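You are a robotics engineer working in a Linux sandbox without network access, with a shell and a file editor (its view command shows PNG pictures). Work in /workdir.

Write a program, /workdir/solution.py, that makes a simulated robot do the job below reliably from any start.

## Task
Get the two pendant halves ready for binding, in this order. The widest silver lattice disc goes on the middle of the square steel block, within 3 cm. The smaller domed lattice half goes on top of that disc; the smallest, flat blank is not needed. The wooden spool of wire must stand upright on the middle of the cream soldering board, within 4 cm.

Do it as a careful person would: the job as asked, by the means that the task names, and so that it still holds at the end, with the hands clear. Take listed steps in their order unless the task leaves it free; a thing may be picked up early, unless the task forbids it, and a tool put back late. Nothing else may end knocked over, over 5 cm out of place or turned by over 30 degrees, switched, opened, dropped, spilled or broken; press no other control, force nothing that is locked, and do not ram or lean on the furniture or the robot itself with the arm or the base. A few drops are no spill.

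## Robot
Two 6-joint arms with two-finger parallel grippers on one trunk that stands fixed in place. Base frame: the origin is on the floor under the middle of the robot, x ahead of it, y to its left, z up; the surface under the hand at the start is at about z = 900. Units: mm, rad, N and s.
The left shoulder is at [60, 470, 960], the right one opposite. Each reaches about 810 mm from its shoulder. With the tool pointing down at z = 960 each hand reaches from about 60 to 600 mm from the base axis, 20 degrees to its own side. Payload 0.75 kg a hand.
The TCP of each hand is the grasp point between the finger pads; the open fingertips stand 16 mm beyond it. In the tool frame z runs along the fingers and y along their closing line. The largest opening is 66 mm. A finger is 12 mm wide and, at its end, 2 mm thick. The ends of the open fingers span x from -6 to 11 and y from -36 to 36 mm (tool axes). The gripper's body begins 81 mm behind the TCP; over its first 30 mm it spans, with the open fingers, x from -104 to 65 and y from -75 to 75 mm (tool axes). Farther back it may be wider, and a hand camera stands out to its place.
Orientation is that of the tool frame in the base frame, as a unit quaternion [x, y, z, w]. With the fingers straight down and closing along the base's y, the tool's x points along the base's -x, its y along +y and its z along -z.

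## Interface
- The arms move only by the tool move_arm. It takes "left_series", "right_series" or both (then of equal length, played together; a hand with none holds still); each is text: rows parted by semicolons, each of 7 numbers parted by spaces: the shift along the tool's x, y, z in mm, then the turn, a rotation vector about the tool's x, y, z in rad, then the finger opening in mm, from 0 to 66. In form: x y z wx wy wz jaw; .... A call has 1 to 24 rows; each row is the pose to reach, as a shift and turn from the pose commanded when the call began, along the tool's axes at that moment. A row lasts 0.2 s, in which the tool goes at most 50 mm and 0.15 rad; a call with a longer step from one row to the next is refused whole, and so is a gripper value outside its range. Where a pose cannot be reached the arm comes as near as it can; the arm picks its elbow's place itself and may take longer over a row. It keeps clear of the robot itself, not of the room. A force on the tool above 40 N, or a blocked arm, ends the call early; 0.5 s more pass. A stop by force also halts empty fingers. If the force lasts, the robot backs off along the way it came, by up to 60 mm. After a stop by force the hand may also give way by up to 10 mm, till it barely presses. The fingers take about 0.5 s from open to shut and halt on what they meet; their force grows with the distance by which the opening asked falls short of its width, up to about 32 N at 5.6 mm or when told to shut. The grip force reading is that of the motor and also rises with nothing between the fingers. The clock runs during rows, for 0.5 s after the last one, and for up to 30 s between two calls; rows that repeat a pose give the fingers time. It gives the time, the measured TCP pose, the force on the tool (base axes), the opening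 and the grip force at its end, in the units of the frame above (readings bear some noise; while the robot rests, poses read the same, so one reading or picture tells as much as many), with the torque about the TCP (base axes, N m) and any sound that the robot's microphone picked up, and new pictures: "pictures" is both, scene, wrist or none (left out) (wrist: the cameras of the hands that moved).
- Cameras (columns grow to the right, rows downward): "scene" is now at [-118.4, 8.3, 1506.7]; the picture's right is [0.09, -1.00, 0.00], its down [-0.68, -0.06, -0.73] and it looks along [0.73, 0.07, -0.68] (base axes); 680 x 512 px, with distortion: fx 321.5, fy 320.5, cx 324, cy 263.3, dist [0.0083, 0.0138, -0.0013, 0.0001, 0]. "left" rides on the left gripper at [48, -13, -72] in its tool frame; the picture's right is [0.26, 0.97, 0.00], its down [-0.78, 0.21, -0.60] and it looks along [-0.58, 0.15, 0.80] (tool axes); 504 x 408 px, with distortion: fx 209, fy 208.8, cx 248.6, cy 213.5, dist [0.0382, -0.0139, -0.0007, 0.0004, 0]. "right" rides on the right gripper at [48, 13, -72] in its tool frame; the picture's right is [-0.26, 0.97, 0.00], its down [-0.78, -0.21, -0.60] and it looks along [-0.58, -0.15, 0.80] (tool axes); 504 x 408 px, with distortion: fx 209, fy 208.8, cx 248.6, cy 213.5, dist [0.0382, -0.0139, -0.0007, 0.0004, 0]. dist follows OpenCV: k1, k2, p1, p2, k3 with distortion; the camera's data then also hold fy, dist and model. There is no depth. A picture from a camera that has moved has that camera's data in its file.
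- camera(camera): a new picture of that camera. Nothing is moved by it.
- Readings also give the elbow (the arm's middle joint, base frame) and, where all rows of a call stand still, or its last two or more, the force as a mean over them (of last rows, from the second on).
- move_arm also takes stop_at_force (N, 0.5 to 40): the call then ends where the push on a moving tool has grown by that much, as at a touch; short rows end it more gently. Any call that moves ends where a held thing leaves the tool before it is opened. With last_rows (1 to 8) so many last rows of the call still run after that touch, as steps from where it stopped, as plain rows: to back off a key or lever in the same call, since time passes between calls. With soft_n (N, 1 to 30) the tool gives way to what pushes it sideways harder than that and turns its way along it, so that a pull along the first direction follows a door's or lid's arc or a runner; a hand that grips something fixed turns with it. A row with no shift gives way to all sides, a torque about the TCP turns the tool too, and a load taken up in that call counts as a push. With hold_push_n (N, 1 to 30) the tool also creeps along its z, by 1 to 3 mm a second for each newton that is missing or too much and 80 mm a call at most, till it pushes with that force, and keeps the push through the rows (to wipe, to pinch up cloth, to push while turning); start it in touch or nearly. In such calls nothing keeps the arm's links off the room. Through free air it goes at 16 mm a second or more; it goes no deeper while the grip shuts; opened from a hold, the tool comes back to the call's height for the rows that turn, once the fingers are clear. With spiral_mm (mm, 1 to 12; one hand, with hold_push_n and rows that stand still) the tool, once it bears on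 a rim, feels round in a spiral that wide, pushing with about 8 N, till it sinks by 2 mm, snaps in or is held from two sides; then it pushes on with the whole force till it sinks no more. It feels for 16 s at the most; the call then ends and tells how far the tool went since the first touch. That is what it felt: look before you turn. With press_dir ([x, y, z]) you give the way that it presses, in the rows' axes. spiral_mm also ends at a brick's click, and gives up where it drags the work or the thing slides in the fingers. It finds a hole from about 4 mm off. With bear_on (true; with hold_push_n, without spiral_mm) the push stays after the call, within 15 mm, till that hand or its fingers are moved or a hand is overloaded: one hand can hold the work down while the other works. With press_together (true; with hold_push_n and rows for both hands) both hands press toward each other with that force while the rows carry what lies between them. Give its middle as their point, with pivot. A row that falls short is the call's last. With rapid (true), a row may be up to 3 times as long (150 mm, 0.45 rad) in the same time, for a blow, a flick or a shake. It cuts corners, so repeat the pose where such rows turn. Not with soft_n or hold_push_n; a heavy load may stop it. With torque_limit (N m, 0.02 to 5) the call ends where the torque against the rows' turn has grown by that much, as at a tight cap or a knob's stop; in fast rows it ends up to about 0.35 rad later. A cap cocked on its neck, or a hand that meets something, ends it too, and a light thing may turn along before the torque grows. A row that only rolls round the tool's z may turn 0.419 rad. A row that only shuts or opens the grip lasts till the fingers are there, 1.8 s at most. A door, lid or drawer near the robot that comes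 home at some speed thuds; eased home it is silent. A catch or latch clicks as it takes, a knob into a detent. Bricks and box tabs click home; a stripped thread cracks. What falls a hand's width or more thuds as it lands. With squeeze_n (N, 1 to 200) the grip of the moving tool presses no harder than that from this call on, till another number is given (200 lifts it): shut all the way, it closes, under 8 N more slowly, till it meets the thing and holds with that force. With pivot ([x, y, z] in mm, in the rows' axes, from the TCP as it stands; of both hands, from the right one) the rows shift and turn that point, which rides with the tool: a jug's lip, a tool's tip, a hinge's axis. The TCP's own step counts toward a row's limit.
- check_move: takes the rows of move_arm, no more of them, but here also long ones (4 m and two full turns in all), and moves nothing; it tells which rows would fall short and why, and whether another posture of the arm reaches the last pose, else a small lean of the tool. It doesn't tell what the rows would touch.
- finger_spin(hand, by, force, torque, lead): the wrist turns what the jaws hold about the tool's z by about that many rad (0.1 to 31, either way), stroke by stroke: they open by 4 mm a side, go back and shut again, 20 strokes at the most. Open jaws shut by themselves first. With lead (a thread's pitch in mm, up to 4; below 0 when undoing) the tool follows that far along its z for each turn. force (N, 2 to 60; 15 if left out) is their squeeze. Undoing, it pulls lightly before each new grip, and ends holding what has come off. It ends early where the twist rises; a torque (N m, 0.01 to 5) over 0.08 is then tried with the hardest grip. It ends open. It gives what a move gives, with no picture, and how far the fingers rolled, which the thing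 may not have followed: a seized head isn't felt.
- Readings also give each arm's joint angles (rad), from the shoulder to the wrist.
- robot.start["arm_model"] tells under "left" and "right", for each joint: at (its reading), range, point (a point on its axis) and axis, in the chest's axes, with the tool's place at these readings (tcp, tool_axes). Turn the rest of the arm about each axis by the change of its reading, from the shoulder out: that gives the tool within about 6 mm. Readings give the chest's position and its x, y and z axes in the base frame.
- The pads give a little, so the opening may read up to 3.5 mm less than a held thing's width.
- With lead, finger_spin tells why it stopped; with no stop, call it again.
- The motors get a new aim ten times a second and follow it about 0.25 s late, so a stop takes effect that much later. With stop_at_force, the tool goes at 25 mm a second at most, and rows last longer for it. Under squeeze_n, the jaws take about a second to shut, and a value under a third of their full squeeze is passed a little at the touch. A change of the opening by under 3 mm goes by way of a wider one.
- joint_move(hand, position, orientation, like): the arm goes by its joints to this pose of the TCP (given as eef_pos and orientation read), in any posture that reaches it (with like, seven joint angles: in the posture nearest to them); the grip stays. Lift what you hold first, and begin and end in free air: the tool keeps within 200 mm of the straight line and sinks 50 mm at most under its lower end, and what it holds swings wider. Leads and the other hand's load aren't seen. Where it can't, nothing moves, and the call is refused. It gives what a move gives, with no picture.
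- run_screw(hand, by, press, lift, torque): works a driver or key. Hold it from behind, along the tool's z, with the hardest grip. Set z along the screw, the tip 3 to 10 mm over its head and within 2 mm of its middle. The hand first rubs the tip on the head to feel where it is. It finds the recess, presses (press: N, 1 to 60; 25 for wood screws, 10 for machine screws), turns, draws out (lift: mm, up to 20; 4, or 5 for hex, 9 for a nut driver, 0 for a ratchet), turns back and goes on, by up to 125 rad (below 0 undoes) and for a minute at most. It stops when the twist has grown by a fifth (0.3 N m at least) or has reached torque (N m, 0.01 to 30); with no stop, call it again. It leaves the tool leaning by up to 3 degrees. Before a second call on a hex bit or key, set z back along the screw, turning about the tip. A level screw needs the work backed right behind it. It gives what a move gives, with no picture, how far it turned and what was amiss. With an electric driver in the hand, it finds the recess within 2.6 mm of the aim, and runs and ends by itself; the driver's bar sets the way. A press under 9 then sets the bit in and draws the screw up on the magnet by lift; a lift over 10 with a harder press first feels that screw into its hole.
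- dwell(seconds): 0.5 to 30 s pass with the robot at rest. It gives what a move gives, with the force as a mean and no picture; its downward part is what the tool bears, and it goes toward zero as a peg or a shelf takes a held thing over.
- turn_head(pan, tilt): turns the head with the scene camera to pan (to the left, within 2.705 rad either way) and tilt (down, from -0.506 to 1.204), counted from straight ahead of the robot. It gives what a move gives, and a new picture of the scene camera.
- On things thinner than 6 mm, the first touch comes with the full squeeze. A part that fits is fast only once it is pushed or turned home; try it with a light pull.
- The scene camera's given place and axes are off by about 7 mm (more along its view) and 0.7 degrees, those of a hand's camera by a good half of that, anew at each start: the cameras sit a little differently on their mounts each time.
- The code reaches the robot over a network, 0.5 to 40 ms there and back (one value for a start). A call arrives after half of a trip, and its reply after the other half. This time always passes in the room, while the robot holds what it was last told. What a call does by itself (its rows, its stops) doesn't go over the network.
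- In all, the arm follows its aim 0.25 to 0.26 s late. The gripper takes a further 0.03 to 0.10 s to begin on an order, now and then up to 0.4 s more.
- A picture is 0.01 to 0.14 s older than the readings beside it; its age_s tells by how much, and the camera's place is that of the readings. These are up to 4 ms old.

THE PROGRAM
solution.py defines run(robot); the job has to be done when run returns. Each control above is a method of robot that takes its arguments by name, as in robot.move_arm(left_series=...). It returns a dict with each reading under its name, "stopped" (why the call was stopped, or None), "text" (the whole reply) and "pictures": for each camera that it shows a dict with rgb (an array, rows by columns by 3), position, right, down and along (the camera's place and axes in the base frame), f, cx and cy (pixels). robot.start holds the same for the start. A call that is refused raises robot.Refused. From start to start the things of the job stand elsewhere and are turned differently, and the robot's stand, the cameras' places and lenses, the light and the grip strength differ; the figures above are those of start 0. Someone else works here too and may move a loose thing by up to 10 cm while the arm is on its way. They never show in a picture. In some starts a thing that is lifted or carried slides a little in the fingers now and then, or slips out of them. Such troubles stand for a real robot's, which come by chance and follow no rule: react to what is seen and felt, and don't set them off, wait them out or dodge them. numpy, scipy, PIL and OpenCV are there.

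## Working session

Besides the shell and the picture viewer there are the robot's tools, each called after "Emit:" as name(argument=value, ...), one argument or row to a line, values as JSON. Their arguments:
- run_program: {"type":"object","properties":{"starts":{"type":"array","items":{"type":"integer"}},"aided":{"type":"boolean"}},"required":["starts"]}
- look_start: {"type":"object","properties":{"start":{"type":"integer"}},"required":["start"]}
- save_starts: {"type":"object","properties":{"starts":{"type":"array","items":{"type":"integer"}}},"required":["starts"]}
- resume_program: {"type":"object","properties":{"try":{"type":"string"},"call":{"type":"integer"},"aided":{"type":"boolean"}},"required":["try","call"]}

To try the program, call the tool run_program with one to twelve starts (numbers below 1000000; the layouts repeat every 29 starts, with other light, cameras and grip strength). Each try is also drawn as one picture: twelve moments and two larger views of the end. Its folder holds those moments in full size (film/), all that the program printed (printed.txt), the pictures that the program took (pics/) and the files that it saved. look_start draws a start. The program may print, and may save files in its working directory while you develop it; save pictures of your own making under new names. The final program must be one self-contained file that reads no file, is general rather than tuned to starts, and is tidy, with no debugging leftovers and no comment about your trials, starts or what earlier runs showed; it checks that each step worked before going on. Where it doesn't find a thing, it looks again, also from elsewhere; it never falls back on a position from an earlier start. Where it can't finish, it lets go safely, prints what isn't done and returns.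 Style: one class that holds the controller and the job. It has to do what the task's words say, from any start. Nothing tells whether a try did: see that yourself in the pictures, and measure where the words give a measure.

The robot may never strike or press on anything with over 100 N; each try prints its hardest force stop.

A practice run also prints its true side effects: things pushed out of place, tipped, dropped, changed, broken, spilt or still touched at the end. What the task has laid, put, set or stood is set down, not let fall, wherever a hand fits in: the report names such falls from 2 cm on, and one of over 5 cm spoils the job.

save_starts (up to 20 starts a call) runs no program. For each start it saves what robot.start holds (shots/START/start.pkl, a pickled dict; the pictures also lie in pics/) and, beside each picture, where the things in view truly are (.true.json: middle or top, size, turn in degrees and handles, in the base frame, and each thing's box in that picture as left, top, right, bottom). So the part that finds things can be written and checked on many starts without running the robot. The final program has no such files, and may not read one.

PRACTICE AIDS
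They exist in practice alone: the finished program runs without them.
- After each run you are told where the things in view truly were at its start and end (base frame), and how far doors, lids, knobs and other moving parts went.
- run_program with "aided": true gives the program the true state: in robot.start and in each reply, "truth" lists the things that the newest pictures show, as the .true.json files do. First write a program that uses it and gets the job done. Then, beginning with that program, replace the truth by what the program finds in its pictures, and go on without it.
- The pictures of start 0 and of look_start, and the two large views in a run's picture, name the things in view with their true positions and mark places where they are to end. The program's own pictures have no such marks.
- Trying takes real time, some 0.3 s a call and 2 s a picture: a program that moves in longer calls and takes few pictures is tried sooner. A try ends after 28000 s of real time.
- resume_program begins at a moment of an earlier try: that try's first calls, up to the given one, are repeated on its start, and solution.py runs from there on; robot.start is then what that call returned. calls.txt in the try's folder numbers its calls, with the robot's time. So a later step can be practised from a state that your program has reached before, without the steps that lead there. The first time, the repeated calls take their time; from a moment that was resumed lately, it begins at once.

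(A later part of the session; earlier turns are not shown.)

```bash
cd /workdir && cp final_v23.py solution.py && cat src/00_head.py src/10_geometry.py src/12_arm.py
```

```text
"""Stack the two pendant halves on the steel block and stand the wire spool on the soldering board."""
from itertools import cycle, product
from types import SimpleNamespace

import cv2
import numpy as np
from scipy import ndimage
from scipy.optimize import least_squares
from scipy.spatial.transform import Rotation

UP = np.array([0.0, 0.0, 1.0])
HANDS = ("left", "right")

# The steps in their order: the thing, the slab it goes on, and how far from the middle it may be left (mm).
STEPS = {"disc": ("block", 18.0), "dome": ("block", 25.0), "spool": ("board", 25.0)}
ROUNDS = 24
GAZES = ((0.05, 0.8), (0.3, 0.9), (-0.25, 0.9), (0.0, 0.65))        # the head's pan and tilt
HEAD_ERROR = np.array([55.0, 55.0, 12.0])                           # how far off its camera may place a thing
DRIFT = 28.0                                                        # and how much that varies over the bench

# The things, in mm.
BENCH = 900.0
MIDDLE, EXTENT = np.array([490.0, 50.0, BENCH]), (300.0, 520.0)     # the part of the bench that is searched
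SLABS = {"block": (100.0, 20.0), "board": (150.0, 14.0)}    # side, height
RIM_RADIUS = 19.9                   # to the middle of a lattice piece's rim wire
HEIGHTS = {"blank": 2.0, "disc": 5.0, "dome": 8.0}
DEPTHS = {"blank": 0.0, "disc": 3.3, "dome": 6.9}
TILTS = np.array([(0, 0), (0.35, 0), (0.18, 0.3), (-0.18, 0.3), (-0.35, 0), (-0.18, -0.3), (0.18, -0.3)])
SPOOL_RADIUS, SPOOL_HEIGHT, FLANGE = 16.5, 50.0, 4.0
WIDTHS = {"disc": 2 * RIM_RADIUS, "dome": 2 * RIM_RADIUS, "spool": 31.0}
WOOD_HUE = 0.15 + 0.17j            # log(red / green) + i log(green / blue)

# The hand, in its tool frame.
TIP = np.array([7.6, 0.0, 17.0])    # between the fingertip corners that are lowest when the hand leans
PAD = np.array([2.7, 0.0, 2.0])
FINGER_OUTLINE = TIP + np.array([[4.9, 7.7, -20.0], [0, 0.7, 0], [-9.8, 0.7, 0], [-15.5, 1.7, -20.0]])
EYE = np.array([48.0, 0.0, -72.0])
WRIST = np.array([0.0, 0.0, -200.0])
OPEN, RIM_OPENING = 66.0, 56.0
SQUEEZE, BEARING = 20.0, 14.0       # N: the grip, and an upward push that friction alone does not give
RAISING_LEAN = 0.95                 # a quarter turn back from it still keeps the hand off the bench
TUMBLES = {"spool": np.pi / 2, "disc": 1.67, "dome": 1.67}
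SPOOL_GRIP = 40.0                   # height of the pads above the spool's foot
OVERREACH = 55.0                    # a spool that seems this far out of reach is tried with the very fingertips
RELAY_COST = 8.0                    # what it weighs in a plan to set a thing down on its way and take it anew

# The arm: its span from shoulder to wrist, and how far friction lets each joint trail (rad) when it runs
# backward or forward, with the fingertips 300 mm and 700 mm from the shoulder.
SPAN = (165.0, 600.0)
TRAIL_NEAR = np.array([[-3, -11, -11, -3, -5, -3], [3, 14, 4, 3, 7, 3]]) / 1000
TRAIL_FAR = np.array([[-3, -43, -2, -3, -15, -3], [3, 7, 14, 3, -2, 3]]) / 1000
ELBOW, BENT = 2, 0.35               # the elbow among the moving joints, and a reading safely past straight
SLACKENING = ((-0.18, -0.01), (-0.12, 0.0), (-0.12, 0.21))  # changes of the shoulder's and the elbow's readings
TRAVEL_HEIGHT = BENCH + 120
LOW, BERTH = 60.0, 50.0             # how high most things on the bench are at most, and the berth for tall ones
MARGIN = 22.0                       # under a carried thing, for the arm's sag
SLIDES = {"disc": 0.0, "dome": 0.0, "spool": 10.0}          # more of it for what may slide down in the fingers


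# ---------------------------------------------------------------- geometry

def turn(vector):
    return cv2.Rodrigues(np.asarray(vector, float))[0]


def turn_vector(matrix):
    return Rotation.from_matrix(matrix).as_rotvec()


def length(vector):
    return float(np.linalg.norm(vector))


def at_height(point, z):
    return np.array([point[0], point[1], z], float)


def ahead(heading):
    return np.array([np.cos(heading), np.sin(heading), 0.0])


def attitude(heading, lean, roll=0.0):
    """Tool axes with the fingers leaning from straight down toward the heading."""
    return turn(UP * heading) @ turn([roll, 0, 0]) @ turn([0, -lean, 0]) @ np.diag([-1.0, 1.0, -1.0])


def steps(poses, stride, twist):
    """The way through the poses, cut into steps no longer than stride (mm) and twist (rad)."""
    cut = []
    for (a, a_axes), (b, b_axes) in zip(poses[:-1], poses[1:]):
        swing = turn_vector(b_axes @ a_axes.T)
        count = int(np.ceil(max(length(b - a) / stride, length(swing) / twist, 1)))
        cut += [(a + (b - a) * k / count, turn(swing * k / count) @ a_axes) for k in range(1, count + 1)]
    return cut


def nearest(poses, pose):
    return int(np.argmin([length(place - pose[0]) + 150 * length(axes - pose[1]) for place, axes in poses]))


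def level_grid(centre, half, step, z):
    """Points of a level rectangle; rows run along x and columns along y."""
    hx, hy = np.broadcast_to(half, 2)
    x, y = np.meshgrid(centre[0] + np.arange(-hx, hx + 1e-6, step),
                       centre[1] + np.arange(-hy, hy + 1e-6, step), indexing="ij")
    return np.stack([x, y, np.full_like(x, z)], -1)


def circle(count):
    angle = np.linspace(0, 2 * np.pi, count, endpoint=False)
    return np.c_[np.cos(angle), np.sin(angle), np.zeros(count)]


# ----------------------------------------------------------------- cameras

def make_view(picture):
    axes = np.array([picture["right"], picture["down"], picture["along"]], float).T
    return SimpleNamespace(
        rgb=np.asarray(picture["rgb"], np.float32),
        lens=np.array([[picture["f"], 0, picture["cx"]],
                       [0, picture.get("fy", picture["f"]), picture["cy"]], [0, 0, 1.0]]),
        dist=np.array(picture.get("dist", np.zeros(5)), float),
        axes=Rotation.from_matrix(axes).as_matrix(),
        eye=np.array(picture["position"], float))


def project(view, points):
    """Pixels of base-frame points; those far outside the field of view land far off the picture."""
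    local = (np.asarray(points, float) - view.eye) @ view.axes
    depth = np.maximum(local[..., 2], 1e-3)
    x, y = local[..., 0] / depth, local[..., 1] / depth
    r2 = x * x + y * y
    k1, k2, p1, p2, k3 = view.dist
    gain = 1 + r2 * (k1 + r2 * (k2 + r2 * k3))
    u = view.lens[0, 0] * (x * gain + 2 * p1 * x * y + p2 * (r2 + 2 * x * x)) + view.lens[0, 2]
    v = view.lens[1, 1] * (y * gain + p1 * (r2 + 2 * y * y) + 2 * p2 * x * y) + view.lens[1, 2]
    return np.where((r2 < 3.2)[..., None], np.stack([u, v], -1), -1e4)


def along_sight(view, point, z):
    """The point at this height that the camera sees in line with the given one."""
    return view.eye + (point - view.eye) * (z - view.eye[2]) / (point[2] - view.eye[2])


def pick_pixels(image, pixels):
    pixels = pixels.astype(np.float32)
    return cv2.remap(image, pixels[..., 0], pixels[..., 1], cv2.INTER_LINEAR, borderMode=cv2.BORDER_CONSTANT)


def sample(view, image, points):
    return pick_pixels(image, project(view, points))


def blur(image, sigma):
    return cv2.GaussianBlur(image, (0, 0), sigma)


def greyness(rgb):
    """About 0.45 on the red bench and 1 on metal."""
    return (0.5 * (rgb[..., 1] + rgb[..., 2]) + 2) / (rgb[..., 0] + 4)


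# -------------------------------------------------------------- kinematics

def make_arm(start, hand):
    model = start["arm_model"][hand]
    chest = np.array(start["chest position"], float)
    live = [i for i, axis in enumerate(model["axis"]) if length(axis) > 0.5]
    axes = np.array(model["axis"], float)[live]
    points = np.array(model["point"], float)[live] + chest
    return SimpleNamespace(
        live=live, at=np.array(model["at"], float)[live], points=points, shoulder=points[1],
        limits=(np.array(model["range"], float)[live] + [0.05, -0.05]).T,
        axes=axes / np.linalg.norm(axes, axis=1)[:, None], tcp=np.array(model["tcp"], float) + chest,
        tool=Rotation.from_matrix(np.array(model["tool_axes"], float).T).as_matrix())


def forward(arm, angles):
    """TCP, tool axes and Jacobian at these joint angles."""
    rotation, shift, axes, points = np.eye(3), np.zeros(3), [], []
    for axis, point, change in zip(arm.axes, arm.points, angles - arm.at):
        axes.append(rotation @ axis)
        points.append(rotation @ point + shift)
        step = turn(axis * change)
        shift = shift + rotation @ (point - step @ point)
        rotation = rotation @ step
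    tcp = rotation @ arm.tcp + shift
    return tcp, rotation @ arm.tool, np.vstack([np.cross(axes, tcp - np.array(points)).T, np.transpose(axes)])


def inverse(arm, tcp, axes, angles):
    """Joint angles near the given ones for a pose, with the elbow up, and damped where the wrist is straight."""
    scale = np.array([1, 1, 1, 200, 200, 200.0])
    for _ in range(15):
        now, now_axes, jacobian = forward(arm, angles)
        error = np.r_[tcp - now, turn_vector(axes @ now_axes.T)] * scale
        if length(error) < 0.05:
            break
        jacobian = jacobian * scale[:, None]
        step = np.linalg.solve(jacobian.T @ jacobian + 60 * np.eye(6), jacobian.T @ error)
        angles = angles + step / max(1.0, np.abs(step).max() / 0.2)
        angles[ELBOW] = max(angles[ELBOW], BENT)
    return angles


def trail(arm, tip):
    return TRAIL_NEAR + (TRAIL_FAR - TRAIL_NEAR) * (length((tip - arm.shoulder)[:2]) - 300) / 400


def bearing(arm, point):
    return float(np.arctan2(point[1] - arm.shoulder[1], point[0] - arm.shoulder[0]))


def shoulder_to_wrist(arm, tip, axes):
    return tip + axes @ (WRIST - TIP) - arm.shoulder


def stretch(arm, tip, axes):
    """How far the arm is into the last 50 mm of its span, where friction shows large in the force readings."""
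    return max(length(shoulder_to_wrist(arm, tip, axes)) - (SPAN[1] - 50), 0.0)


def slacken(arm, angles, axes):
    """TCP poses that draw a straight arm in: up by the shoulder alone, then down again by the elbow alone."""
    poses = [forward(arm, angles + [0, lift, bend, 0, 0, 0]) for lift, bend in SLACKENING]
    return [(tcp + (turned - axes) @ WRIST, axes) for tcp, turned, _ in poses]


def within_reach(arm, tip, axes):
    """The tip, drawn level toward the shoulder as far as the arm's span demands."""
    wrist = shoulder_to_wrist(arm, tip, axes)
    excess = length(wrist[:2]) - np.sqrt(max(SPAN[1] ** 2 - wrist[2] ** 2, 0))
    return tip - max(excess, 0) * at_height(wrist, 0) / length(wrist[:2])


def comfortable(arm, tip, axes, spare):
    """Whether the arm reaches a pose with some span to spare, its wrist bent and not rolled to its end."""
    wrist = shoulder_to_wrist(arm, tip, axes)
    span = length(wrist)
    if not SPAN[0] < span < SPAN[1] - spare or length(wrist[:2]) < 90:
        return False
    pitch = np.arcsin(wrist[2] / span) - np.arccos(span / (SPAN[1] + 6))
    forearm = np.cos(pitch) * at_height(wrist, 0) / length(wrist[:2]) + np.sin(pitch) * UP
    x, y, z = forearm @ axes
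    bend, roll = np.arccos(np.clip(z, -1, 1)), np.arctan2(y, -x)
    return 0.25 < bend < 2.05 and abs(roll) < 2.6 and forearm[2] > axes[2, 2]


def facing(arm, tip, axes):
    """The hand's heading, counted within half a turn of the arm's own."""
    straight = bearing(arm, tip + axes @ (WRIST - TIP))
    closing = turn(-straight * UP) @ axes[:, 1]
    return straight + np.arctan2(-closing[0], closing[1])


def between(arm, start, end, share):
    """A (tip, axes) on the way from one to another, on which the hand swings round by the front."""
    swing = (facing(arm, *end) - facing(arm, *start)) * UP
    tilt = turn_vector(turn(-swing) @ end[1] @ start[1].T)
    return start[0] + share * (end[0] - start[0]), turn(share * swing) @ turn(share * tilt) @ start[1]


# --------------------------------------------------------------- clearance

def hand_points(opening):
    """Points on the hand's outside, from its tip along the tool's axes."""
    points = [(x, side * (opening / 2 + y), z)
              for z, front, back, thick in ((17, 7.6, -2.2, 2.5), (-3, 12.5, -9, 9), (-23, 17.5, -16, 16),
                                            (-50, 25, -28, 28))
              for x in (front, back) for y in (0, thick) for side in (-1, 1)]
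    points += [(x, y, z) for x, z in ((57, -63), (66, -78)) for y in (-25, 0, 25)]
    points += [(x, y, -81) for x in (38, -38, -104) for y in (-75, -38, 0, 38, 75)]
    points += [(38, y, z) for y in (-38, 38) for z in (-140, -200)]
    return np.array(points, float) - TIP


def side_gaps(points, posts):
    """Level distances from points to obstacles, which are upright posts: x, y, radius, top."""
    return np.hypot(points[:, None, 0] - posts[:, 0], points[:, None, 1] - posts[:, 1]) - posts[:, 2]


def clearance(points, posts):
    return float(np.maximum(side_gaps(points, posts), points[:, 2:] - posts[:, 3]).min(initial=100.0))


def rise_needed(points, posts):
    """How far points must rise to clear the posts near them."""
    rise = posts[:, 3] + MARGIN - points[:, 2:]
    return float(rise[side_gaps(points, posts) < 16].max(initial=0.0))


def slab_posts(slab):
    cells = level_grid([0, 0], slab.side / 2 - 5, (slab.side - 10) / 9, 0).reshape(-1, 3) @ turn(UP * slab.yaw).T
    return np.c_[slab.centre[:2] + cells[:, :2], np.tile([7.0, slab.centre[2]], (len(cells), 1))]


def round_post(foot, radius, height):
    return np.array([[foot[0], foot[1], radius, foot[2] + height]])


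def inset(slab, points):
    """How far points lie inside a slab's outline, seen from above."""
    return slab.side / 2 - np.abs(((points - slab.centre) @ turn(UP * slab.yaw))[..., :2]).max(-1)


def nearby(point, posts):
    return posts[side_gaps(point[None], posts)[0] < 200]


def free_places(posts):
    """Places with room all round, and more of it toward the bench's front edge."""
    places = level_grid([450, 0], (150, 420), 30.0, BENCH).reshape(-1, 3)
    return places[np.minimum(side_gaps(places, posts), side_gaps(places - [30, 0, 0], posts)).min(1) > 42]


def stance_cost(arm, point, hold, axes, opening, posts):
    """How stretched and how hemmed in the arm is with the tool's point `hold` at a point."""
    tip = point + axes @ (TIP - hold)
    if not (comfortable(arm, tip, axes, 8) and comfortable(arm, tip + 35 * UP, axes, 2)):
        return np.inf
    room = clearance(tip + hand_points(opening) @ axes.T, posts)
    return (stretch(arm, tip, axes) / 55) ** 2 + (max(16 - room, 0) / 12) ** 2 if room > -20 else np.inf


def best_stance(arm, point, hold, lean, opening, posts, swings=(0, 0.25, -0.25, 0.5, -0.5, 0.8, -0.8, 1.1, -1.1)):
    """Cost and heading of the best stance at this lean."""
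    straight = bearing(arm, point)
    return min((0.5 * abs(swing) + stance_cost(arm, point, hold, attitude(straight + swing, lean), opening, posts),
                straight + swing) for swing in swings)


def make_grip(name, hand, opening, heading, lean, **more):
    return SimpleNamespace(name=name, hand=hand, opening=opening, heading=heading, lean=lean, roll=0.0, **more)


def plan_grip(arms, name, source, target, source_posts, target_posts, tried):
    """The hand, the lean and the headings with which a thing is best taken from source to target, or None."""
    if name == "spool":
        hold, height, opening, leans, overreach = PAD, SPOOL_GRIP, OPEN, np.arange(0.6, 1.16, 0.05), OVERREACH
    else:
        hold, height, opening, leans, overreach = TIP, 0.0, RIM_OPENING, np.arange(0.45, 0.96, 0.05), 0.0
    source_posts, target_posts = nearby(source, source_posts), nearby(target, target_posts)
    least, best = np.inf, None
    for (hand, arm), lean in product(arms.items(), leans):
        way = bearing(arm, source)
        axes = attitude(way, lean)
        span = length(shoulder_to_wrist(arm, source + height * UP + axes @ (TIP - hold), axes))
        short = np.clip(span + 12 - SPAN[1], 0, overreach)
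        (first_cost, heading), (last_cost, last_heading) = (
            best_stance(arm, point + height * UP, hold, lean, opening, posts)
            for point, posts in ((source - short * ahead(way), source_posts), (target, target_posts)))
        cost = first_cost + last_cost + lean + length(source - arm.shoulder) / 2000 + short / 2
        cost += sum(other.hand == hand for other in tried)
        if cost < least:
            least, best = cost, make_grip(name, hand, opening, heading, lean, width=WIDTHS[name], target=target,
                                          last_heading=last_heading, tumble=0.0, cost=cost)
    return best


def plan_lying_grip(arms, spool, footward, posts, tried):
    """A grip on a lying spool, unlike those tried in vain, or None.

    One that leans far toward the spool's foot can stand it up. One by its ends draws it out of a tight place.
    """
    middle, posts = spool.foot + SPOOL_RADIUS * UP, nearby(spool.foot, posts)
    least, best = np.inf, None
    for (hand, arm), quarter, skew, lean in product(arms.items(), range(4), (0, 0.15, -0.15, 0.3, -0.3),
                                                    (RAISING_LEAN, 0.8, 0.65, 0.5, 0.3)):
        heading, by_ends = np.arctan2(spool.axis[1], spool.axis[0]) + quarter * np.pi / 2 + skew, quarter % 2
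        way = ahead(heading)
        cost = stance_cost(arm, middle, PAD, attitude(heading, lean), OPEN, posts) + abs(skew) + 0.2 * lean
        cost += 2.0 + 4 * abs(skew) if by_ends else 1.6 * (lean < RAISING_LEAN or way @ footward < 0)
        cost += sum(abs(way @ ahead(other.heading)) > 0.9 for other in tried) - 0.2 * way @ ahead(bearing(arm, middle))
        if cost < least:
            width = SPOOL_HEIGHT if by_ends else WIDTHS["spool"]
            least, best = cost, make_grip("spool", hand, OPEN, heading, lean, width=width)
    return best


def plan_raising(arms, grip, to_foot, posts):
    """Give a fallen thing's grip its target: on end where the grip allows it, else lying so that the next does.

    to_foot is the angle from the grip's heading to the way in which the thing's foot points.
    """
    def effort(arm, heading, lean):
        return 3 * sum(stance_cost(arm, place + SPOOL_RADIUS * UP, PAD, attitude(heading + leeway, lean), OPEN, near)
                       for leeway in (-0.2, 0.2))

    grip.tumble = TUMBLES[grip.name] * (np.cos(to_foot) > 0.7 and grip.lean == RAISING_LEAN)
    arm, lean = arms[grip.hand], grip.lean - grip.tumble
    least, start = np.inf, (grip.thing.foot, attitude(grip.heading, grip.lean))
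    for place in free_places(posts):
        near = nearby(place, posts)
        for heading in bearing(arm, place) + np.linspace(-2.0, 2.0, 11):
            cost = (length(place - start[0]) + abs(place[1])) / 1000 + 0.1 * abs(heading - facing(arm, *start))
            cost += effort(arm, heading, lean)
            if cost < least:
                way = [between(arm, start, (place, attitude(heading, lean)), share) for share in (0.2, 0.4, 0.6, 0.8)]
                cost += 2 * sum(not comfortable(arm, tip, axes, 0) for tip, axes in way)
            if cost < least and not grip.tumble:
                cost += min(effort(other, heading + to_foot, RAISING_LEAN) for other in arms.values())
            if cost < least:
                least, grip.target, grip.last_heading = cost, place, heading
    return least < np.inf


def plan_carry(arm, start, end, body, floor, posts):
    """Waypoints from one (tip, axes) to another that keep the body clear, and as near the floor as may be."""
    span = at_height(end[0] - start[0], 0)
    shares = np.linspace(0, 1, int(length(span) / 12 + length(turn_vector(end[1] @ start[1].T)) / 0.1) + 3)
    straight = [between(arm, start, end, share) for share in shares]
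    across = np.cross(UP, span) / max(length(span), 100.0)
    ways = []
    for bulge in (0, 35, -35, 70, -70, 110, -110):
        way = [(at_height(tip + bulge * np.sin(np.pi * share) * across, floor - (body @ axes[2]).min()), axes)
               for share, (tip, axes) in zip(shares, straight)]
        rises = ndimage.maximum_filter1d([rise_needed(tip + body @ axes.T, posts) for tip, axes in way], 5)
        way = [(tip + rise * UP, axes) for (tip, axes), rise in zip(way, rises)]
        strain = np.mean([not comfortable(arm, tip, axes, 0) for tip, axes in way])
        stretched = np.mean([stretch(arm, tip, axes) for tip, axes in way])
        ways.append((rises.max() + rises.mean() + 0.1 * abs(bulge) + 500 * strain + 2 * stretched, way))
    return min(ways, key=lambda option: option[0])[1] + [end]
```

```bash
cd /workdir && sed -n 1,330p src/50_control.py
```

```text
class PendantJob:
    """The controller and the job. A step that cannot go on raises RuntimeError, and the bench is surveyed anew."""

    def __init__(self, robot):
        self.robot = robot
        self.reply = robot.start
        self.arms = {hand: make_arm(robot.start, hand) for hand in HANDS}
        self.command = {hand: self.pose(hand) for hand in HANDS}
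        self.jaw = dict.fromkeys(HANDS, OPEN)
        self.parked = dict.fromkeys(HANDS, False)
        self.mounts = {}
        self.gazes = cycle(GAZES)
        self.gaze = next(self.gazes)
        self.scene = None
        self.offset = np.zeros(3)       # where the working hand finds things, less where the head sees them
        self.footward = np.zeros(3)     # which way the foot of a lying spool points, where that is known
        self.held = None
        self.before = None              # the head's picture from before the spool was taken up
        self.changes = []               # and the places that differed from it afterwards
        self.sighted = []               # the spool as a hand's camera saw it, where the head's saw it wrongly
        self.examined = []
        self.done = []
        for hand in HANDS:
            if hand in robot.start.get("pictures", {}):
                self.hand_view(hand, robot.start)

    # ------------------------------------------------------------ readings

    def pose(self, hand):
        return (np.array(self.reply[hand + "_eef_pos"], float),
                Rotation.from_quat(self.reply[hand + "_orientation"]).as_matrix())

    def tip(self, hand):
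        tcp, axes = self.pose(hand)
        return tcp + axes @ TIP

    def axes(self, hand):
        return self.pose(hand)[1]

    def angles(self, hand):
        """The moving joints' angles that give the measured pose in the arm's model."""
        arm = self.arms[hand]
        return inverse(arm, *self.pose(hand), np.array(self.reply[hand + "_joint angles"], float)[arm.live])

    def gap(self, hand):
        return float(self.reply[hand + "_finger_gap"])

    def hand_view(self, hand, reply=None):
        """A new picture from a hand's camera, whose mount is calibrated on the open fingers."""
        view = make_view((reply or self.robot.camera(camera=hand))["pictures"][hand])
        tcp, axes = self.pose(hand)
        known = self.mounts.get(hand)
        if self.gap(hand) > OPEN - 2 and (known is None or known.contrast < 0.6):
            local = SimpleNamespace(**{**vars(view), "eye": axes.T @ (view.eye - tcp), "axes": axes.T @ view.axes})
            mount = calibrate_mount(local, self.gap(hand))
            if mount and (known is None or mount.contrast > known.contrast):
                known = self.mounts[hand] = mount
        if known:
            view.eye, view.axes = tcp + axes @ known.eye, axes @ known.axes
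        return view

    # -------------------------------------------------------------- motion

    def send(self, hand, poses, **options):
        """Play TCP poses as rows and keep track of the commanded pose.

        On a stretched arm the joints' friction alone can trip the force limit. Such a move is resumed once,
        and again for as long as the arm gets less stretched by it; an arm that is almost straight is slackened first.
        """
        stretched = np.inf
        while poses:
            batch, poses = poses[:24], poses[24:]
            origin, frame = self.command[hand]
            rows = [(*(frame.T @ (tcp - origin)), *turn_vector(frame.T @ axes), self.jaw[hand]) for tcp, axes in batch]
            series = "; ".join(" ".join(f"{value:.5f}" for value in row) for row in rows)
            self.reply = self.robot.move_arm(**{hand + "_series": series}, **options)
            here, stop = self.pose(hand), self.reply["stopped"]
            self.command[hand] = here if stop else batch[-1]
            if stop:
                before, stretched = stretched, stretch(self.arms[hand], self.tip(hand), here[1])
                if not ("force" in stop and 10 < stretched < before - 0.5):
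                    raise RuntimeError(stop)
                way = [here] + (slacken(self.arms[hand], self.angles(hand), here[1]) if stretched > 36 else [])
                poses = batch[nearest(batch, here):] + poses
                poses = steps(way + poses[nearest(poses, way[-1]):], 10.0, 0.1)
            elif "out of reach" in self.reply["text"]:
                way = steps([(origin, frame)] + batch, 1.0, 0.005)
                self.command[hand] = way[nearest(way, here)]
                raise RuntimeError(f"a pose was out of the {hand} hand's reach")

    def follow(self, hand, waypoints, stride=32.0):
        """Take the tip through (place, axes) waypoints, leading each joint by what its friction will cost."""
        arm, angles = self.arms[hand], self.angles(hand)
        backward, onward = trail(arm, self.tip(hand))
        lead = np.clip(inverse(arm, *self.command[hand], angles) - angles, backward - 0.02, onward + 0.015)
        way, commands = [(self.tip(hand), self.axes(hand))], [self.command[hand]]
        for pose in waypoints:
            wide = abs(facing(arm, *pose) - facing(arm, *way[-1])) > 2
            way += [between(arm, way[-1], pose, 0.5), pose] if wide else [pose]
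        for tip, axes in steps(way, stride, 0.11):
            tcp = within_reach(arm, tip, axes) - axes @ TIP
            wanted = np.clip(inverse(arm, tcp, axes, angles), *arm.limits)
            if length(forward(arm, wanted)[0] - tcp) > 30:
                raise RuntimeError(f"the {hand} arm's joints do not allow the way through {tip.round()}")
            run = wanted - angles
            backward, onward = trail(arm, tip)
            needed = np.where(run > 0, onward, backward)
            rate = np.where((needed - lead) * run > 0, 6.0, 0.15) * np.abs(run)
            lead = lead + np.clip(needed - lead, -rate, rate)
            angles = wanted
            commands.append(forward(arm, angles + lead)[:2])
        self.send(hand, steps(commands, 48.0, 0.145))

    def reach(self, hand, tip, axes, stride=12.0, within=4.0):
        """Go straight to a pose, and correct what the readings say is still missing."""
        tip = within_reach(self.arms[hand], tip, axes)
        for _ in range(3):
            if length(self.tip(hand) - tip) < within and length(self.axes(hand) - axes) < 0.03:
                break
            self.follow(hand, [(tip, axes)], stride)

    def nudge(self, hand, shift, roll=0.0):
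        """Shift the command, and raise the closing line's left end by the roll."""
        tcp, axes = self.command[hand]
        self.send(hand, steps([(tcp, axes), (tcp + shift, turn(roll * np.cross(axes[:, 1], UP)) @ axes)], 4.0, 0.1))

    def set_jaw(self, hand, opening, **options):
        self.jaw[hand] = opening
        self.send(hand, [self.command[hand]] * 3, **options)

    def sink(self, hand, goal, beyond=0.0, roll=None):
        """Lower the tip in small steps onto the goal, or this far beyond it. True if it came to bear on something.

        The tip bears when it stays behind the command; above the goal that may just be the joints' friction.
        """
        slack, sliding, roll = 0.0, False, self.axes(hand)[2, 1] if roll is None else roll
        for _ in range(60):
            before = self.tip(hand)
            error = goal - before
            if error[2] > beyond - 0.6:
                break
            drop = float(np.clip(abs(error[2]) - 3, 1.5, 4.0 if error[2] < 0 else 2.5))
            askew = np.clip(roll - self.axes(hand)[2, 1], -0.03, 0.03)
            self.nudge(hand, at_height(np.clip(0.6 * error, -4, 4) * (slack == 0), -drop),
                       0.7 * askew * (slack == 0 and abs(askew) > 0.01))
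            followed = before[2] - self.tip(hand)[2] > 0.62 * drop
            slack, sliding = 0.0 if followed else slack + drop, sliding or followed
            if self.reply[hand + "_force"][2] > BEARING or slack > (5 if sliding and error[2] > -4 else 36):
                self.nudge(hand, min(slack + 2, 7 if self.held else 3) * UP)
                return True
        return False

    def rest_pose(self, hand, outward):
        """A high pose near the shoulder, turned outward by this angle."""
        arm = self.arms[hand]
        heading = outward * np.sign(arm.shoulder[1])
        return at_height(arm.shoulder + 290 * ahead(heading), BENCH + 225), attitude(heading, 0)

    def look_down_on(self, hand, place, heading):
        """Bring an empty hand over a place, above everything on the bench, and take as steep a picture as it can."""
        for way, lean in product((heading, bearing(self.arms[hand], place)), np.arange(0.1, 1.2, 0.05)):
            axes = attitude(way, lean)
            tip = at_height(place - (TRAVEL_HEIGHT - place[2]) * np.tan(lean) * ahead(way), TRAVEL_HEIGHT)
            if comfortable(self.arms[hand], tip, axes, 32 - 20 * lean):
                break
        else:
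            raise RuntimeError(f"the {hand} hand cannot look at {place[:2].round()}")
        here = self.tip(hand)
        if self.parked[hand]:
            via = [self.rest_pose(hand, 0.3), self.rest_pose(hand, -0.4)]
        else:
            via = [(at_height(here, max(here[2], TRAVEL_HEIGHT)), self.axes(hand))]
        self.parked[hand], self.jaw[hand] = False, OPEN
        self.follow(hand, via + [(tip, axes)])
        return self.hand_view(hand)

    def bend_elbow(self, hand):
        """Rows cannot tell a straight elbow which way to bend, so the hand is drawn in by the joints."""
        arm, angles = self.arms[hand], np.array(self.reply[hand + "_joint angles"], float)
        if angles[arm.live][ELBOW] < BENT:
            tcp, axes = self.pose(hand)
            tcp -= 100 * ahead(bearing(arm, tcp))
            angles[arm.live] = inverse(arm, tcp, axes, angles[arm.live])
            self.reply = self.robot.joint_move(hand=hand, position=tcp.tolist(), like=angles.tolist(),
                                               orientation=self.reply[hand + "_orientation"])
            self.command[hand] = self.pose(hand) if self.reply["stopped"] else (tcp, axes)
            if self.reply["stopped"]:
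                raise RuntimeError(self.reply["stopped"])

    def park(self, hand):
        if not self.parked[hand]:
            self.bend_elbow(hand)
            here = self.tip(hand)
            if here[2] < TRAVEL_HEIGHT - 15:
                self.follow(hand, [(at_height(here, TRAVEL_HEIGHT), self.axes(hand))], 20.0)
            self.jaw[hand] = OPEN
            self.follow(hand, [self.rest_pose(hand, outward) for outward in (-0.4, 0.3, 1.0)])
            self.parked[hand] = True

    # ------------------------------------------------------------ surveying

    def survey(self):
        """Look at the bench with both hands out of the way, and take back steps that no longer hold."""
        for hand in HANDS:
            self.park(hand)
        self.reply = self.robot.turn_head(pan=self.gaze[0], tilt=self.gaze[1])
        view = make_view(self.reply["pictures"]["scene"])
        if self.before:
            self.changes, self.before = changed_places(self.before, view) + self.changes[:5], None
        self.scene = read_scene(view, self.changes)
        self.scene.spools += self.sighted
        self.sighted = []
        for name, slab in self.scene.slabs.items():
            if slab.seen < 0.6:
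                self.look_elsewhere(name)
        for name in self.done:
            slab, tolerance = STEPS[name]
            middle = self.scene.slabs[slab].centre
            if all(thing.lying or length(thing.foot - middle) > tolerance + 10 for thing in self.candidates(name)):
                print(f"The {name} is no longer on the middle of the {slab}.")
                self.done = self.done[:self.done.index(name)]
                break

    def look_elsewhere(self, name):
        self.gaze = next(self.gazes)
        raise RuntimeError(f"the {name} is not in view")

    def candidates(self, name):
        return self.scene.spools if name == "spool" else self.scene.lattices

    def history(self, thing):
        """The candidates examined before at the same place."""
        return [seen for seen in self.examined
                if seen is not thing and seen.lying == thing.lying and length(seen.foot - thing.foot) < 12]

    def likeliest(self, name):
        """The candidate to examine next: one known to be the thing, else the one that disappointed least."""
        def order(thing):
            kinds = [seen.kind for seen in self.history(thing)]
            misses = sum(4 if kind else 1 for kind in kinds if kind != name)
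            return -1 if name in [thing.kind] + kinds[-1:] else misses, not thing.clear, thing.rank

        if not self.candidates(name):
            self.look_elsewhere(name)
        return min(self.candidates(name), key=order)

    def obstacles(self, thing, over=None):
        """The posts of everything but the thing itself, and but what lies at or under the place `over`."""
        slabs = [slab for slab in self.scene.slabs.values() if over is None or inset(slab, over) < 0]
        loose = [other for other in self.scene.spools + self.scene.lattices
                 if other.clear and length(other.foot - thing.foot) > 30
                 and (over is None or length(other.foot - over) > 25)]
        return np.vstack([thing.others] + [other.posts for other in slabs + loose])

    def plan(self, name, thing, arms):
        """A grip that takes the thing to its slab or, where none does so well, to a free place on the way there."""
        def grip_for(source, target):
            posts = self.obstacles(thing, source), self.obstacles(thing, target)
            return plan_grip(arms, name, source, target, *posts, tried)

        tried = [seen.grip for seen in self.history(thing) if hasattr(seen, "grip")]
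        if thing.lying:
            return plan_lying_grip(arms, thing, self.footward, self.obstacles(thing, thing.foot), tried)
        middle = self.scene.slabs[STEPS[name][0]].centre
        best = grip_for(thing.foot, middle)
        least = best.cost if best else np.inf
        places = sorted(free_places(self.obstacles(thing)), key=lambda place: length(2 * place - thing.foot - middle))
        for place in places[:30] if least > RELAY_COST else []:
            legs = grip_for(thing.foot, place), grip_for(place, middle)
            if all(legs) and RELAY_COST + legs[0].cost + legs[1].cost < least:
                least, best = RELAY_COST + legs[0].cost + legs[1].cost, legs[0]
        return best

    def arm_in_scene(self, hand):
        """The arm, for planning, in the frame in which the head sees things."""
        return SimpleNamespace(shoulder=self.arms[hand].shoulder - self.offset)

    def note_offset(self, thing, found):
        """Once a step has shown the head's error, a thing that is found farther off than that has been moved."""
        change = at_height(found - self.offset - thing.foot, 0)
        if self.done and length(change) > DRIFT:
            thing.foot = thing.foot + change
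        self.offset = np.clip(found - thing.foot, -HEAD_ERROR, HEAD_ERROR)

    def replan(self, grip, found):
        """Suit the grip to where the hand's camera has found the thing."""
        self.note_offset(grip.thing, found)
        vars(grip).update(vars(self.plan(grip.name, grip.thing, {grip.hand: self.arm_in_scene(grip.hand)}) or grip))

    def plan_righting(self, grip, to_foot):
        arms = {hand: self.arm_in_scene(hand) for hand in HANDS}
        if not plan_raising(arms, grip, to_foot, self.obstacles(grip.thing)):
            raise RuntimeError(f"there is no room to turn the {grip.name} the right way up")

    # ------------------------------------------------------------- handling

    def level(self, grip, tilt):
        """Axes of the grip, trimmed by the tilt that level things appear to have: the hand's own error."""
        grip.roll, pitch = np.clip((turn(-UP * grip.heading) @ [*tilt, 0])[:2], -0.12, 0.12)
        if self.held is None:
            grip.lean = min(grip.lean, (1.18 if grip.name == "spool" else 0.95) - pitch)
        return attitude(grip.heading, grip.lean, grip.roll)

    def look_aslant(self, grip, rim):
        axes = attitude(grip.heading, grip.lean)
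        self.follow(grip.hand, [(rim.centre + rise * UP, axes) for rise in (70, 38)], 20.0)
        return self.hand_view(grip.hand)

    def examine_half(self, grip):
        """What kind of lattice piece a candidate is, by two near looks, and its rim.

        Pieces may lie close together, so a rim that the last look there did not take for this one is passed over.
        """
        thing = grip.thing
        last = [seen for seen in self.examined[:-1] if length(seen.foot - thing.foot) < 70][-1:]
        passed = [seen.rim for seen in last if seen.kind != grip.name and hasattr(seen, "rim")]
        view = self.look_down_on(grip.hand, thing.foot, grip.heading)
        steep = find_rim(view, thing.foot + 5 * UP, 56, TILTS, but=passed)
        if steep.seen < 0.45:
            return None, steep
        thing.rim = steep.centre
        self.replan(grip, steep.centre)
        slant = find_rim(self.look_aslant(grip, steep), steep.centre, 18, steep.tilt + 0.3 * TILTS)
        depth, agreement = bowl_depth(steep, slant)
        if slant.seen < 0.4 or agreement < 0.3:
            return None, slant
        thing.upturned = depth < -2     # only the piece that fell from the hand lies so
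        return grip.name if thing.upturned else min(DEPTHS, key=lambda name: abs(DEPTHS[name] - depth)), slant
```

```bash
cd /workdir && sed -n 330,620p src/50_control.py; cat src/90_run.py
```

```text
        return grip.name if thing.upturned else min(DEPTHS, key=lambda name: abs(DEPTHS[name] - depth)), slant

    def sight_spool(self, grip):
        """The spool at a candidate, from above. If it lies otherwise than the head saw it, the work starts anew."""
        thing = grip.thing
        view = self.look_down_on(grip.hand, thing.foot + 25 * UP, grip.heading)
        spool = find_spool(view, thing.foot, 80, thing.lying)
        if not spool.real or spool.seen < 0.6:
            spool = max(spool, find_spool(view, thing.foot, 80, not thing.lying), key=credit)
        seen = spool_candidate(spool.centre - self.offset, spool.lying, spool.axis, -np.inf)
        astray = thing.lying and length(seen.foot - thing.foot) > DRIFT
        if spool.real and (astray or abs(spool.axis @ thing.axis) < 0.94):
            seen.kind, self.sighted = "spool", [seen]
            raise RuntimeError(f"the spool {'lies' if spool.lying else 'stands'} otherwise than it seemed from afar")
        thing.axis = spool.axis
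        return spool

    def examine_spool(self, grip):
        """Whether a candidate is the spool, and its outline once two near looks in a row agree on its place."""
        hand, spool = grip.hand, self.sight_spool(grip)
        for _ in range(3):
            if not spool.real:
                break
            self.replan(grip, spool.centre)
            axes = attitude(grip.heading, grip.lean)
            eye = axes @ (EYE - TIP)
            if spool.lying:
                back = (65 + 60 * grip.lean) * ahead(grip.heading)      # keeps the near end inside the picture
                tip = at_height(spool.centre - back - eye, spool.centre[2] + 55)
            else:
                tip = at_height(spool.centre - 45 * axes[:, 2], spool.centre[2] + 105 - eye[2])
            if axes[:, 1] @ self.axes(hand)[:, 1] < 0:
                self.look_down_on(hand, spool.centre, bearing(self.arms[hand], spool.centre))
            self.follow(hand, [(tip, axes)], 20.0)
            before, spool = spool, find_spool(self.hand_view(hand), spool.centre, 20, spool.lying)
            if spool.real and length(spool.centre - before.centre) < 14:
                return "spool", spool
        return None, spool

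    def prepare_turning(self, grip, rim):
        """An upturned piece is stood on its edge, a little past upright, from where it sinks onto its bowl."""
        foot = grip.thing.foot
        cost, heading = best_stance(self.arm_in_scene(grip.hand), foot, TIP, RAISING_LEAN, grip.opening,
                                    self.obstacles(grip.thing, foot), np.linspace(-1.8, 1.8, 19))
        if cost < 1.5:
            self.follow(grip.hand, [(at_height(rim.centre, TRAVEL_HEIGHT), attitude(way, 0.3))
                                    for way in (grip.heading, heading)])
            grip.heading, grip.lean = heading, RAISING_LEAN
        self.plan_righting(grip, 0.0)
        return find_rim(self.look_aslant(grip, rim), grip.thing.rim, 18, 0.15 * TILTS, 0.04, upturned=True)

    def surround_half(self, grip, rim):
        """Bring the fingertips down on both sides of a rim; gives the foot of the piece."""
        upturned = grip.thing.upturned
        if upturned:
            rim = self.prepare_turning(grip, rim)
        hand, axes = grip.hand, self.level(grip, rim.tilt)
        height = 0.7 if upturned else HEIGHTS[grip.name] - 0.7
        self.jaw[hand] = grip.opening
        self.reach(hand, rim.centre + 12 * UP, axes, 8.0)
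        rim = find_rim(self.hand_view(hand), rim.centre, 10, [rim.tilt], 0.01, 6.0, upturned=upturned)
        if rim.seen < 0.4:
            raise RuntimeError(f"the {grip.name} is no longer under the hand")
        foot = rim.centre - height * UP
        self.sink(hand, foot + max(height - 5.0, 0.4) * UP, 7.0 * upturned, grip.roll)
        if length(self.tip(hand) - foot) > 7:
            raise RuntimeError(f"the fingers did not get down around the {grip.name}")
        return foot

    def surround_spool(self, grip, spool):
        """Slide the fingers along both sides of the spool; gives its foot."""
        hand, axes = grip.hand, self.level(grip, spool.tilt)
        tip = spool.centre + turn([*spool.tilt, 0]) @ UP * SPOOL_GRIP + axes @ (TIP - PAD)
        self.reach(hand, tip - 38 * axes[:, 2], axes)
        self.reach(hand, tip, axes, 8.0, 3.0)
        if length(self.tip(hand) - tip) > 20:
            raise RuntimeError("the fingers do not reach around the spool")
        return spool.centre

    def surround_lying_spool(self, grip, spool):
        """Settle where a lying spool goes and bring the fingers down beside it; gives the point under its middle."""
        hand, axes = grip.hand, attitude(grip.heading, grip.lean)
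        x, y, _ = turn(-grip.heading * UP) @ spool.axis * (-1 if spool.hole else 1)
        to_foot = np.arctan2(round(y), round(x))
        self.plan_righting(grip, to_foot)
        self.footward = ahead(grip.last_heading + to_foot) * (not grip.tumble)
        tip = spool.centre + axes @ (TIP - PAD) + (SPOOL_RADIUS + 2) * UP
        self.follow(hand, [(tip + 45 * UP, axes)], 16.0)
        self.reach(hand, tip + 25 * UP, axes, 8.0)
        self.sink(hand, tip)
        if length(self.tip(hand) - tip) > 7:
            raise RuntimeError("the fingers did not get down around the spool")
        return spool.centre

    def check_hold(self):
        grip = self.held
        if abs(self.gap(grip.hand) - grip.width) > 5:
            raise RuntimeError(f"the fingers, {self.gap(grip.hand):.0f} mm apart, do not hold the {grip.name}")

    def grasp(self, grip, foot):
        """Shut the fingers, and note the point of the thing that it will be set down on."""
        if grip.tumble:
            far, high = (SPOOL_HEIGHT / 2, SPOOL_RADIUS) if grip.name == "spool" else (RIM_RADIUS, 0.0)
            foot = foot + far * ahead(grip.heading) + high * UP
        self.held = grip
        grip.origin, grip.origin_axes = self.tip(grip.hand), self.axes(grip.hand)
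        grip.foot = grip.origin_axes.T @ (foot - grip.origin) * [1, 0, 1]
        try:
            self.set_jaw(grip.hand, 0.0, squeeze_n=SQUEEZE)
            self.check_hold()
        except RuntimeError:
            self.release()
            raise

    def tip_over(self, place, axes):
        """Where the tip is when the held thing hangs clear above a place."""
        return place + (MARGIN + SLIDES[self.held.name]) * UP - axes @ self.held.foot

    def carry(self, place, axes):
        """Take the held thing, low over the bench and around what stands there, till it hangs over a place."""
        grip = self.held
        hand = grip.hand
        body = np.vstack([grip.foot + ring(RIM_RADIUS, 0, 12)[0] @ axes, hand_points(self.gap(hand))])
        doubt = 0.0 if self.done else max(length(self.offset) - DRIFT, 0.0)
        posts = self.obstacles(grip.thing) + np.insert(self.offset + SLIDES[grip.name] * UP, 2, doubt)
        way = plan_carry(self.arms[hand], (self.tip(hand), self.axes(hand)), (self.tip_over(place, axes), axes),
                         body, BENCH + self.offset[2] + MARGIN, posts)
        self.reach(hand, *way[0], 10.0, 5.0)
        self.check_hold()
        self.follow(hand, way[1:], 16.0)
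        self.reach(hand, *way[-1], 10.0, 6.0)
        self.check_hold()

    def hover(self, place, axes):
        self.reach(self.held.hand, self.tip_over(place, axes), axes)
        self.check_hold()

    def sight_goal(self):
        """Carry the held thing to its slab and find there, with the hand's camera, where its foot is to go."""
        grip = self.held
        name = STEPS[grip.name][0]
        back = (SLABS[name][0] / 2 - 16) * ahead(grip.heading)      # just over the near edge, with the rest in view
        middle = grip.target + self.offset
        self.carry(middle - back, attitude(grip.heading, grip.lean, grip.roll))
        for _ in range(3):
            slab = find_slab(self.hand_view(grip.hand), name, middle, 120, True)
            moved = length(slab.centre - middle)
            if slab.seen > 0.45 and moved < 45:
                break
            if slab.seen > 0.35:
                middle = at_height(slab.centre, middle[2])
            else:
                back = back + 25 * ahead(grip.heading)
            self.carry(middle - back, attitude(grip.heading, grip.lean, grip.roll))
        else:
            raise RuntimeError(f"the {name} is not where it was seen")
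        axes = self.level(grip, slab.tilt)
        if grip.name != "dome":
            return slab.centre, axes
        self.hover(slab.centre + 16 * UP, axes)
        disc = find_rim(self.hand_view(grip.hand), slab.centre + 4 * UP, 20, [slab.tilt], 0.01, 4.0)
        if disc.seen < 0.3:
            if length(grip.thing.foot - grip.target) < STEPS["disc"][1]:
                grip.thing.kind = "disc"
            raise RuntimeError("the disc does not show on the block")
        return at_height(disc.centre, slab.centre[2] + 1.3), axes

    def set_down(self, foot, axes):
        """Lower the held thing till it bears, let go and lift the fingers off it."""
        grip = self.held
        self.hover(foot, axes)
        if not self.sink(grip.hand, foot - axes @ grip.foot, 30.0):
            raise RuntimeError(f"nothing bears the {grip.name} where it is to go")
        self.check_hold()
        self.release()

    def release(self):
        grip, self.held = self.held, None
        hand, axes = grip.hand, self.axes(grip.hand)
        self.set_jaw(hand, grip.opening)
        away = 15 * UP - 45 * axes[:, 2] if grip.name == "spool" else 40 * UP
        self.reach(hand, self.tip(hand) + away, axes, 10.0, 8.0)

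    def put_back(self):
        grip = self.held
        self.check_hold()
        if length((self.tip(grip.hand) - grip.origin)[:2]) > 10:
            self.carry(grip.origin + grip.origin_axes @ grip.foot, grip.origin_axes)
        self.sink(grip.hand, grip.origin, 25.0)
        self.release()

    def let_down(self):
        self.sink(self.held.hand, at_height(self.tip(self.held.hand), BENCH + self.offset[2]))
        self.release()

    def recover(self):
        """After a trouble, put back what is still held; failing that, let it down where it is and let go."""
        for action in (self.put_back, self.let_down, self.release):
            if self.held:
                self.attempt(lambda: self.set_jaw(self.held.hand, 0.0))
                if self.gap(self.held.hand) > 2:
                    self.attempt(action)
                else:
                    self.held = None

    # -------------------------------------------------------------- the job

    def confirm(self, grip, goal):
        """Look at what was set down: it has to be where it was put, and that near the middle of its slab."""
        slab_name, tolerance = STEPS[grip.name]
        view = self.look_down_on(grip.hand, goal, grip.heading)
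        slab = find_slab(view, slab_name, goal, 40, True)
        if grip.name == "spool":
            found = find_spool(view, goal, 30)
            there = found.real
        else:
            found = find_rim(view, at_height(goal, slab.centre[2] + 6), 16, [slab.tilt], 0.01, 4.0)
            there = found.seen > 0.3
        off = length((found.centre - slab.centre)[:2])
        if not there or slab.seen < 0.4 or off > tolerance:
            raise RuntimeError(f"the {grip.name} does not show on the middle of the {slab_name}")
        print(f"The {grip.name} is {off:.0f} mm from the middle of the {slab_name}.")
        self.done.append(grip.name)
        self.offset = np.clip(slab.centre - grip.target, -HEAD_ERROR, HEAD_ERROR)
        self.examined = [seen for seen in self.examined if seen.kind != grip.name]
        if grip.name == "disc":
            self.examined.append(SimpleNamespace(kind="disc", foot=grip.target, lying=False, rim=found.centre))

    def pick_up(self, name):
        thing = self.likeliest(name)
        thing.others = other_things(self.scene, thing)
        self.examined.append(thing)
        grip = self.plan(name, thing, self.arms)
        if not grip:
            raise RuntimeError(f"no hand can take the {name} from {thing.foot[:2].round()} to its place")
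        grip.thing = thing
        thing.kind, outline = (self.examine_spool if name == "spool" else self.examine_half)(grip)
        if thing.kind != name:
            self.gaze = next(self.gazes)
            raise RuntimeError(f"looking for the {name} at {thing.foot[:2].round()} showed {thing.kind or 'nothing'}")
        thing.grip = grip
        if name == "spool":
            foot = (self.surround_lying_spool if thing.lying else self.surround_spool)(grip, outline)
        else:
            foot = self.surround_half(grip, outline)
        self.note_offset(thing, foot)
        self.before = self.scene.view if name == "spool" else None
        self.grasp(grip, foot)

    def put_down(self):
        grip = self.held
        grip.heading, grip.lean = grip.last_heading, grip.lean - grip.tumble
        if grip.target[2] == BENCH:
            goal, axes = grip.target + self.offset, attitude(grip.heading, grip.lean, grip.roll)
            self.carry(goal, axes)
            self.set_down(goal, axes)
        else:
            goal, axes = self.sight_goal()
            self.set_down(goal, axes)
            self.confirm(grip, goal)

    def attempt(self, action):
        try:
            return action()
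        except (RuntimeError, self.robot.Refused) as trouble:
            print(f"Trouble: {trouble}.")

    def advance(self):
        """One round of work; True once the survey shows the whole job done."""
        self.survey()
        if len(self.done) == len(STEPS):
            return True
        self.pick_up(list(STEPS)[len(self.done)])
        self.put_down()
        return False

    def run(self):
        for _ in range(ROUNDS):
            if self.attempt(self.advance):
                print("The job is done.")
                return
            self.recover()
        self.attempt(self.survey)
        print("Not done: " + (", ".join(f"placing the {name}" for name in STEPS if name not in self.done) or "nothing"))


def run(robot):
    PendantJob(robot).run()
```

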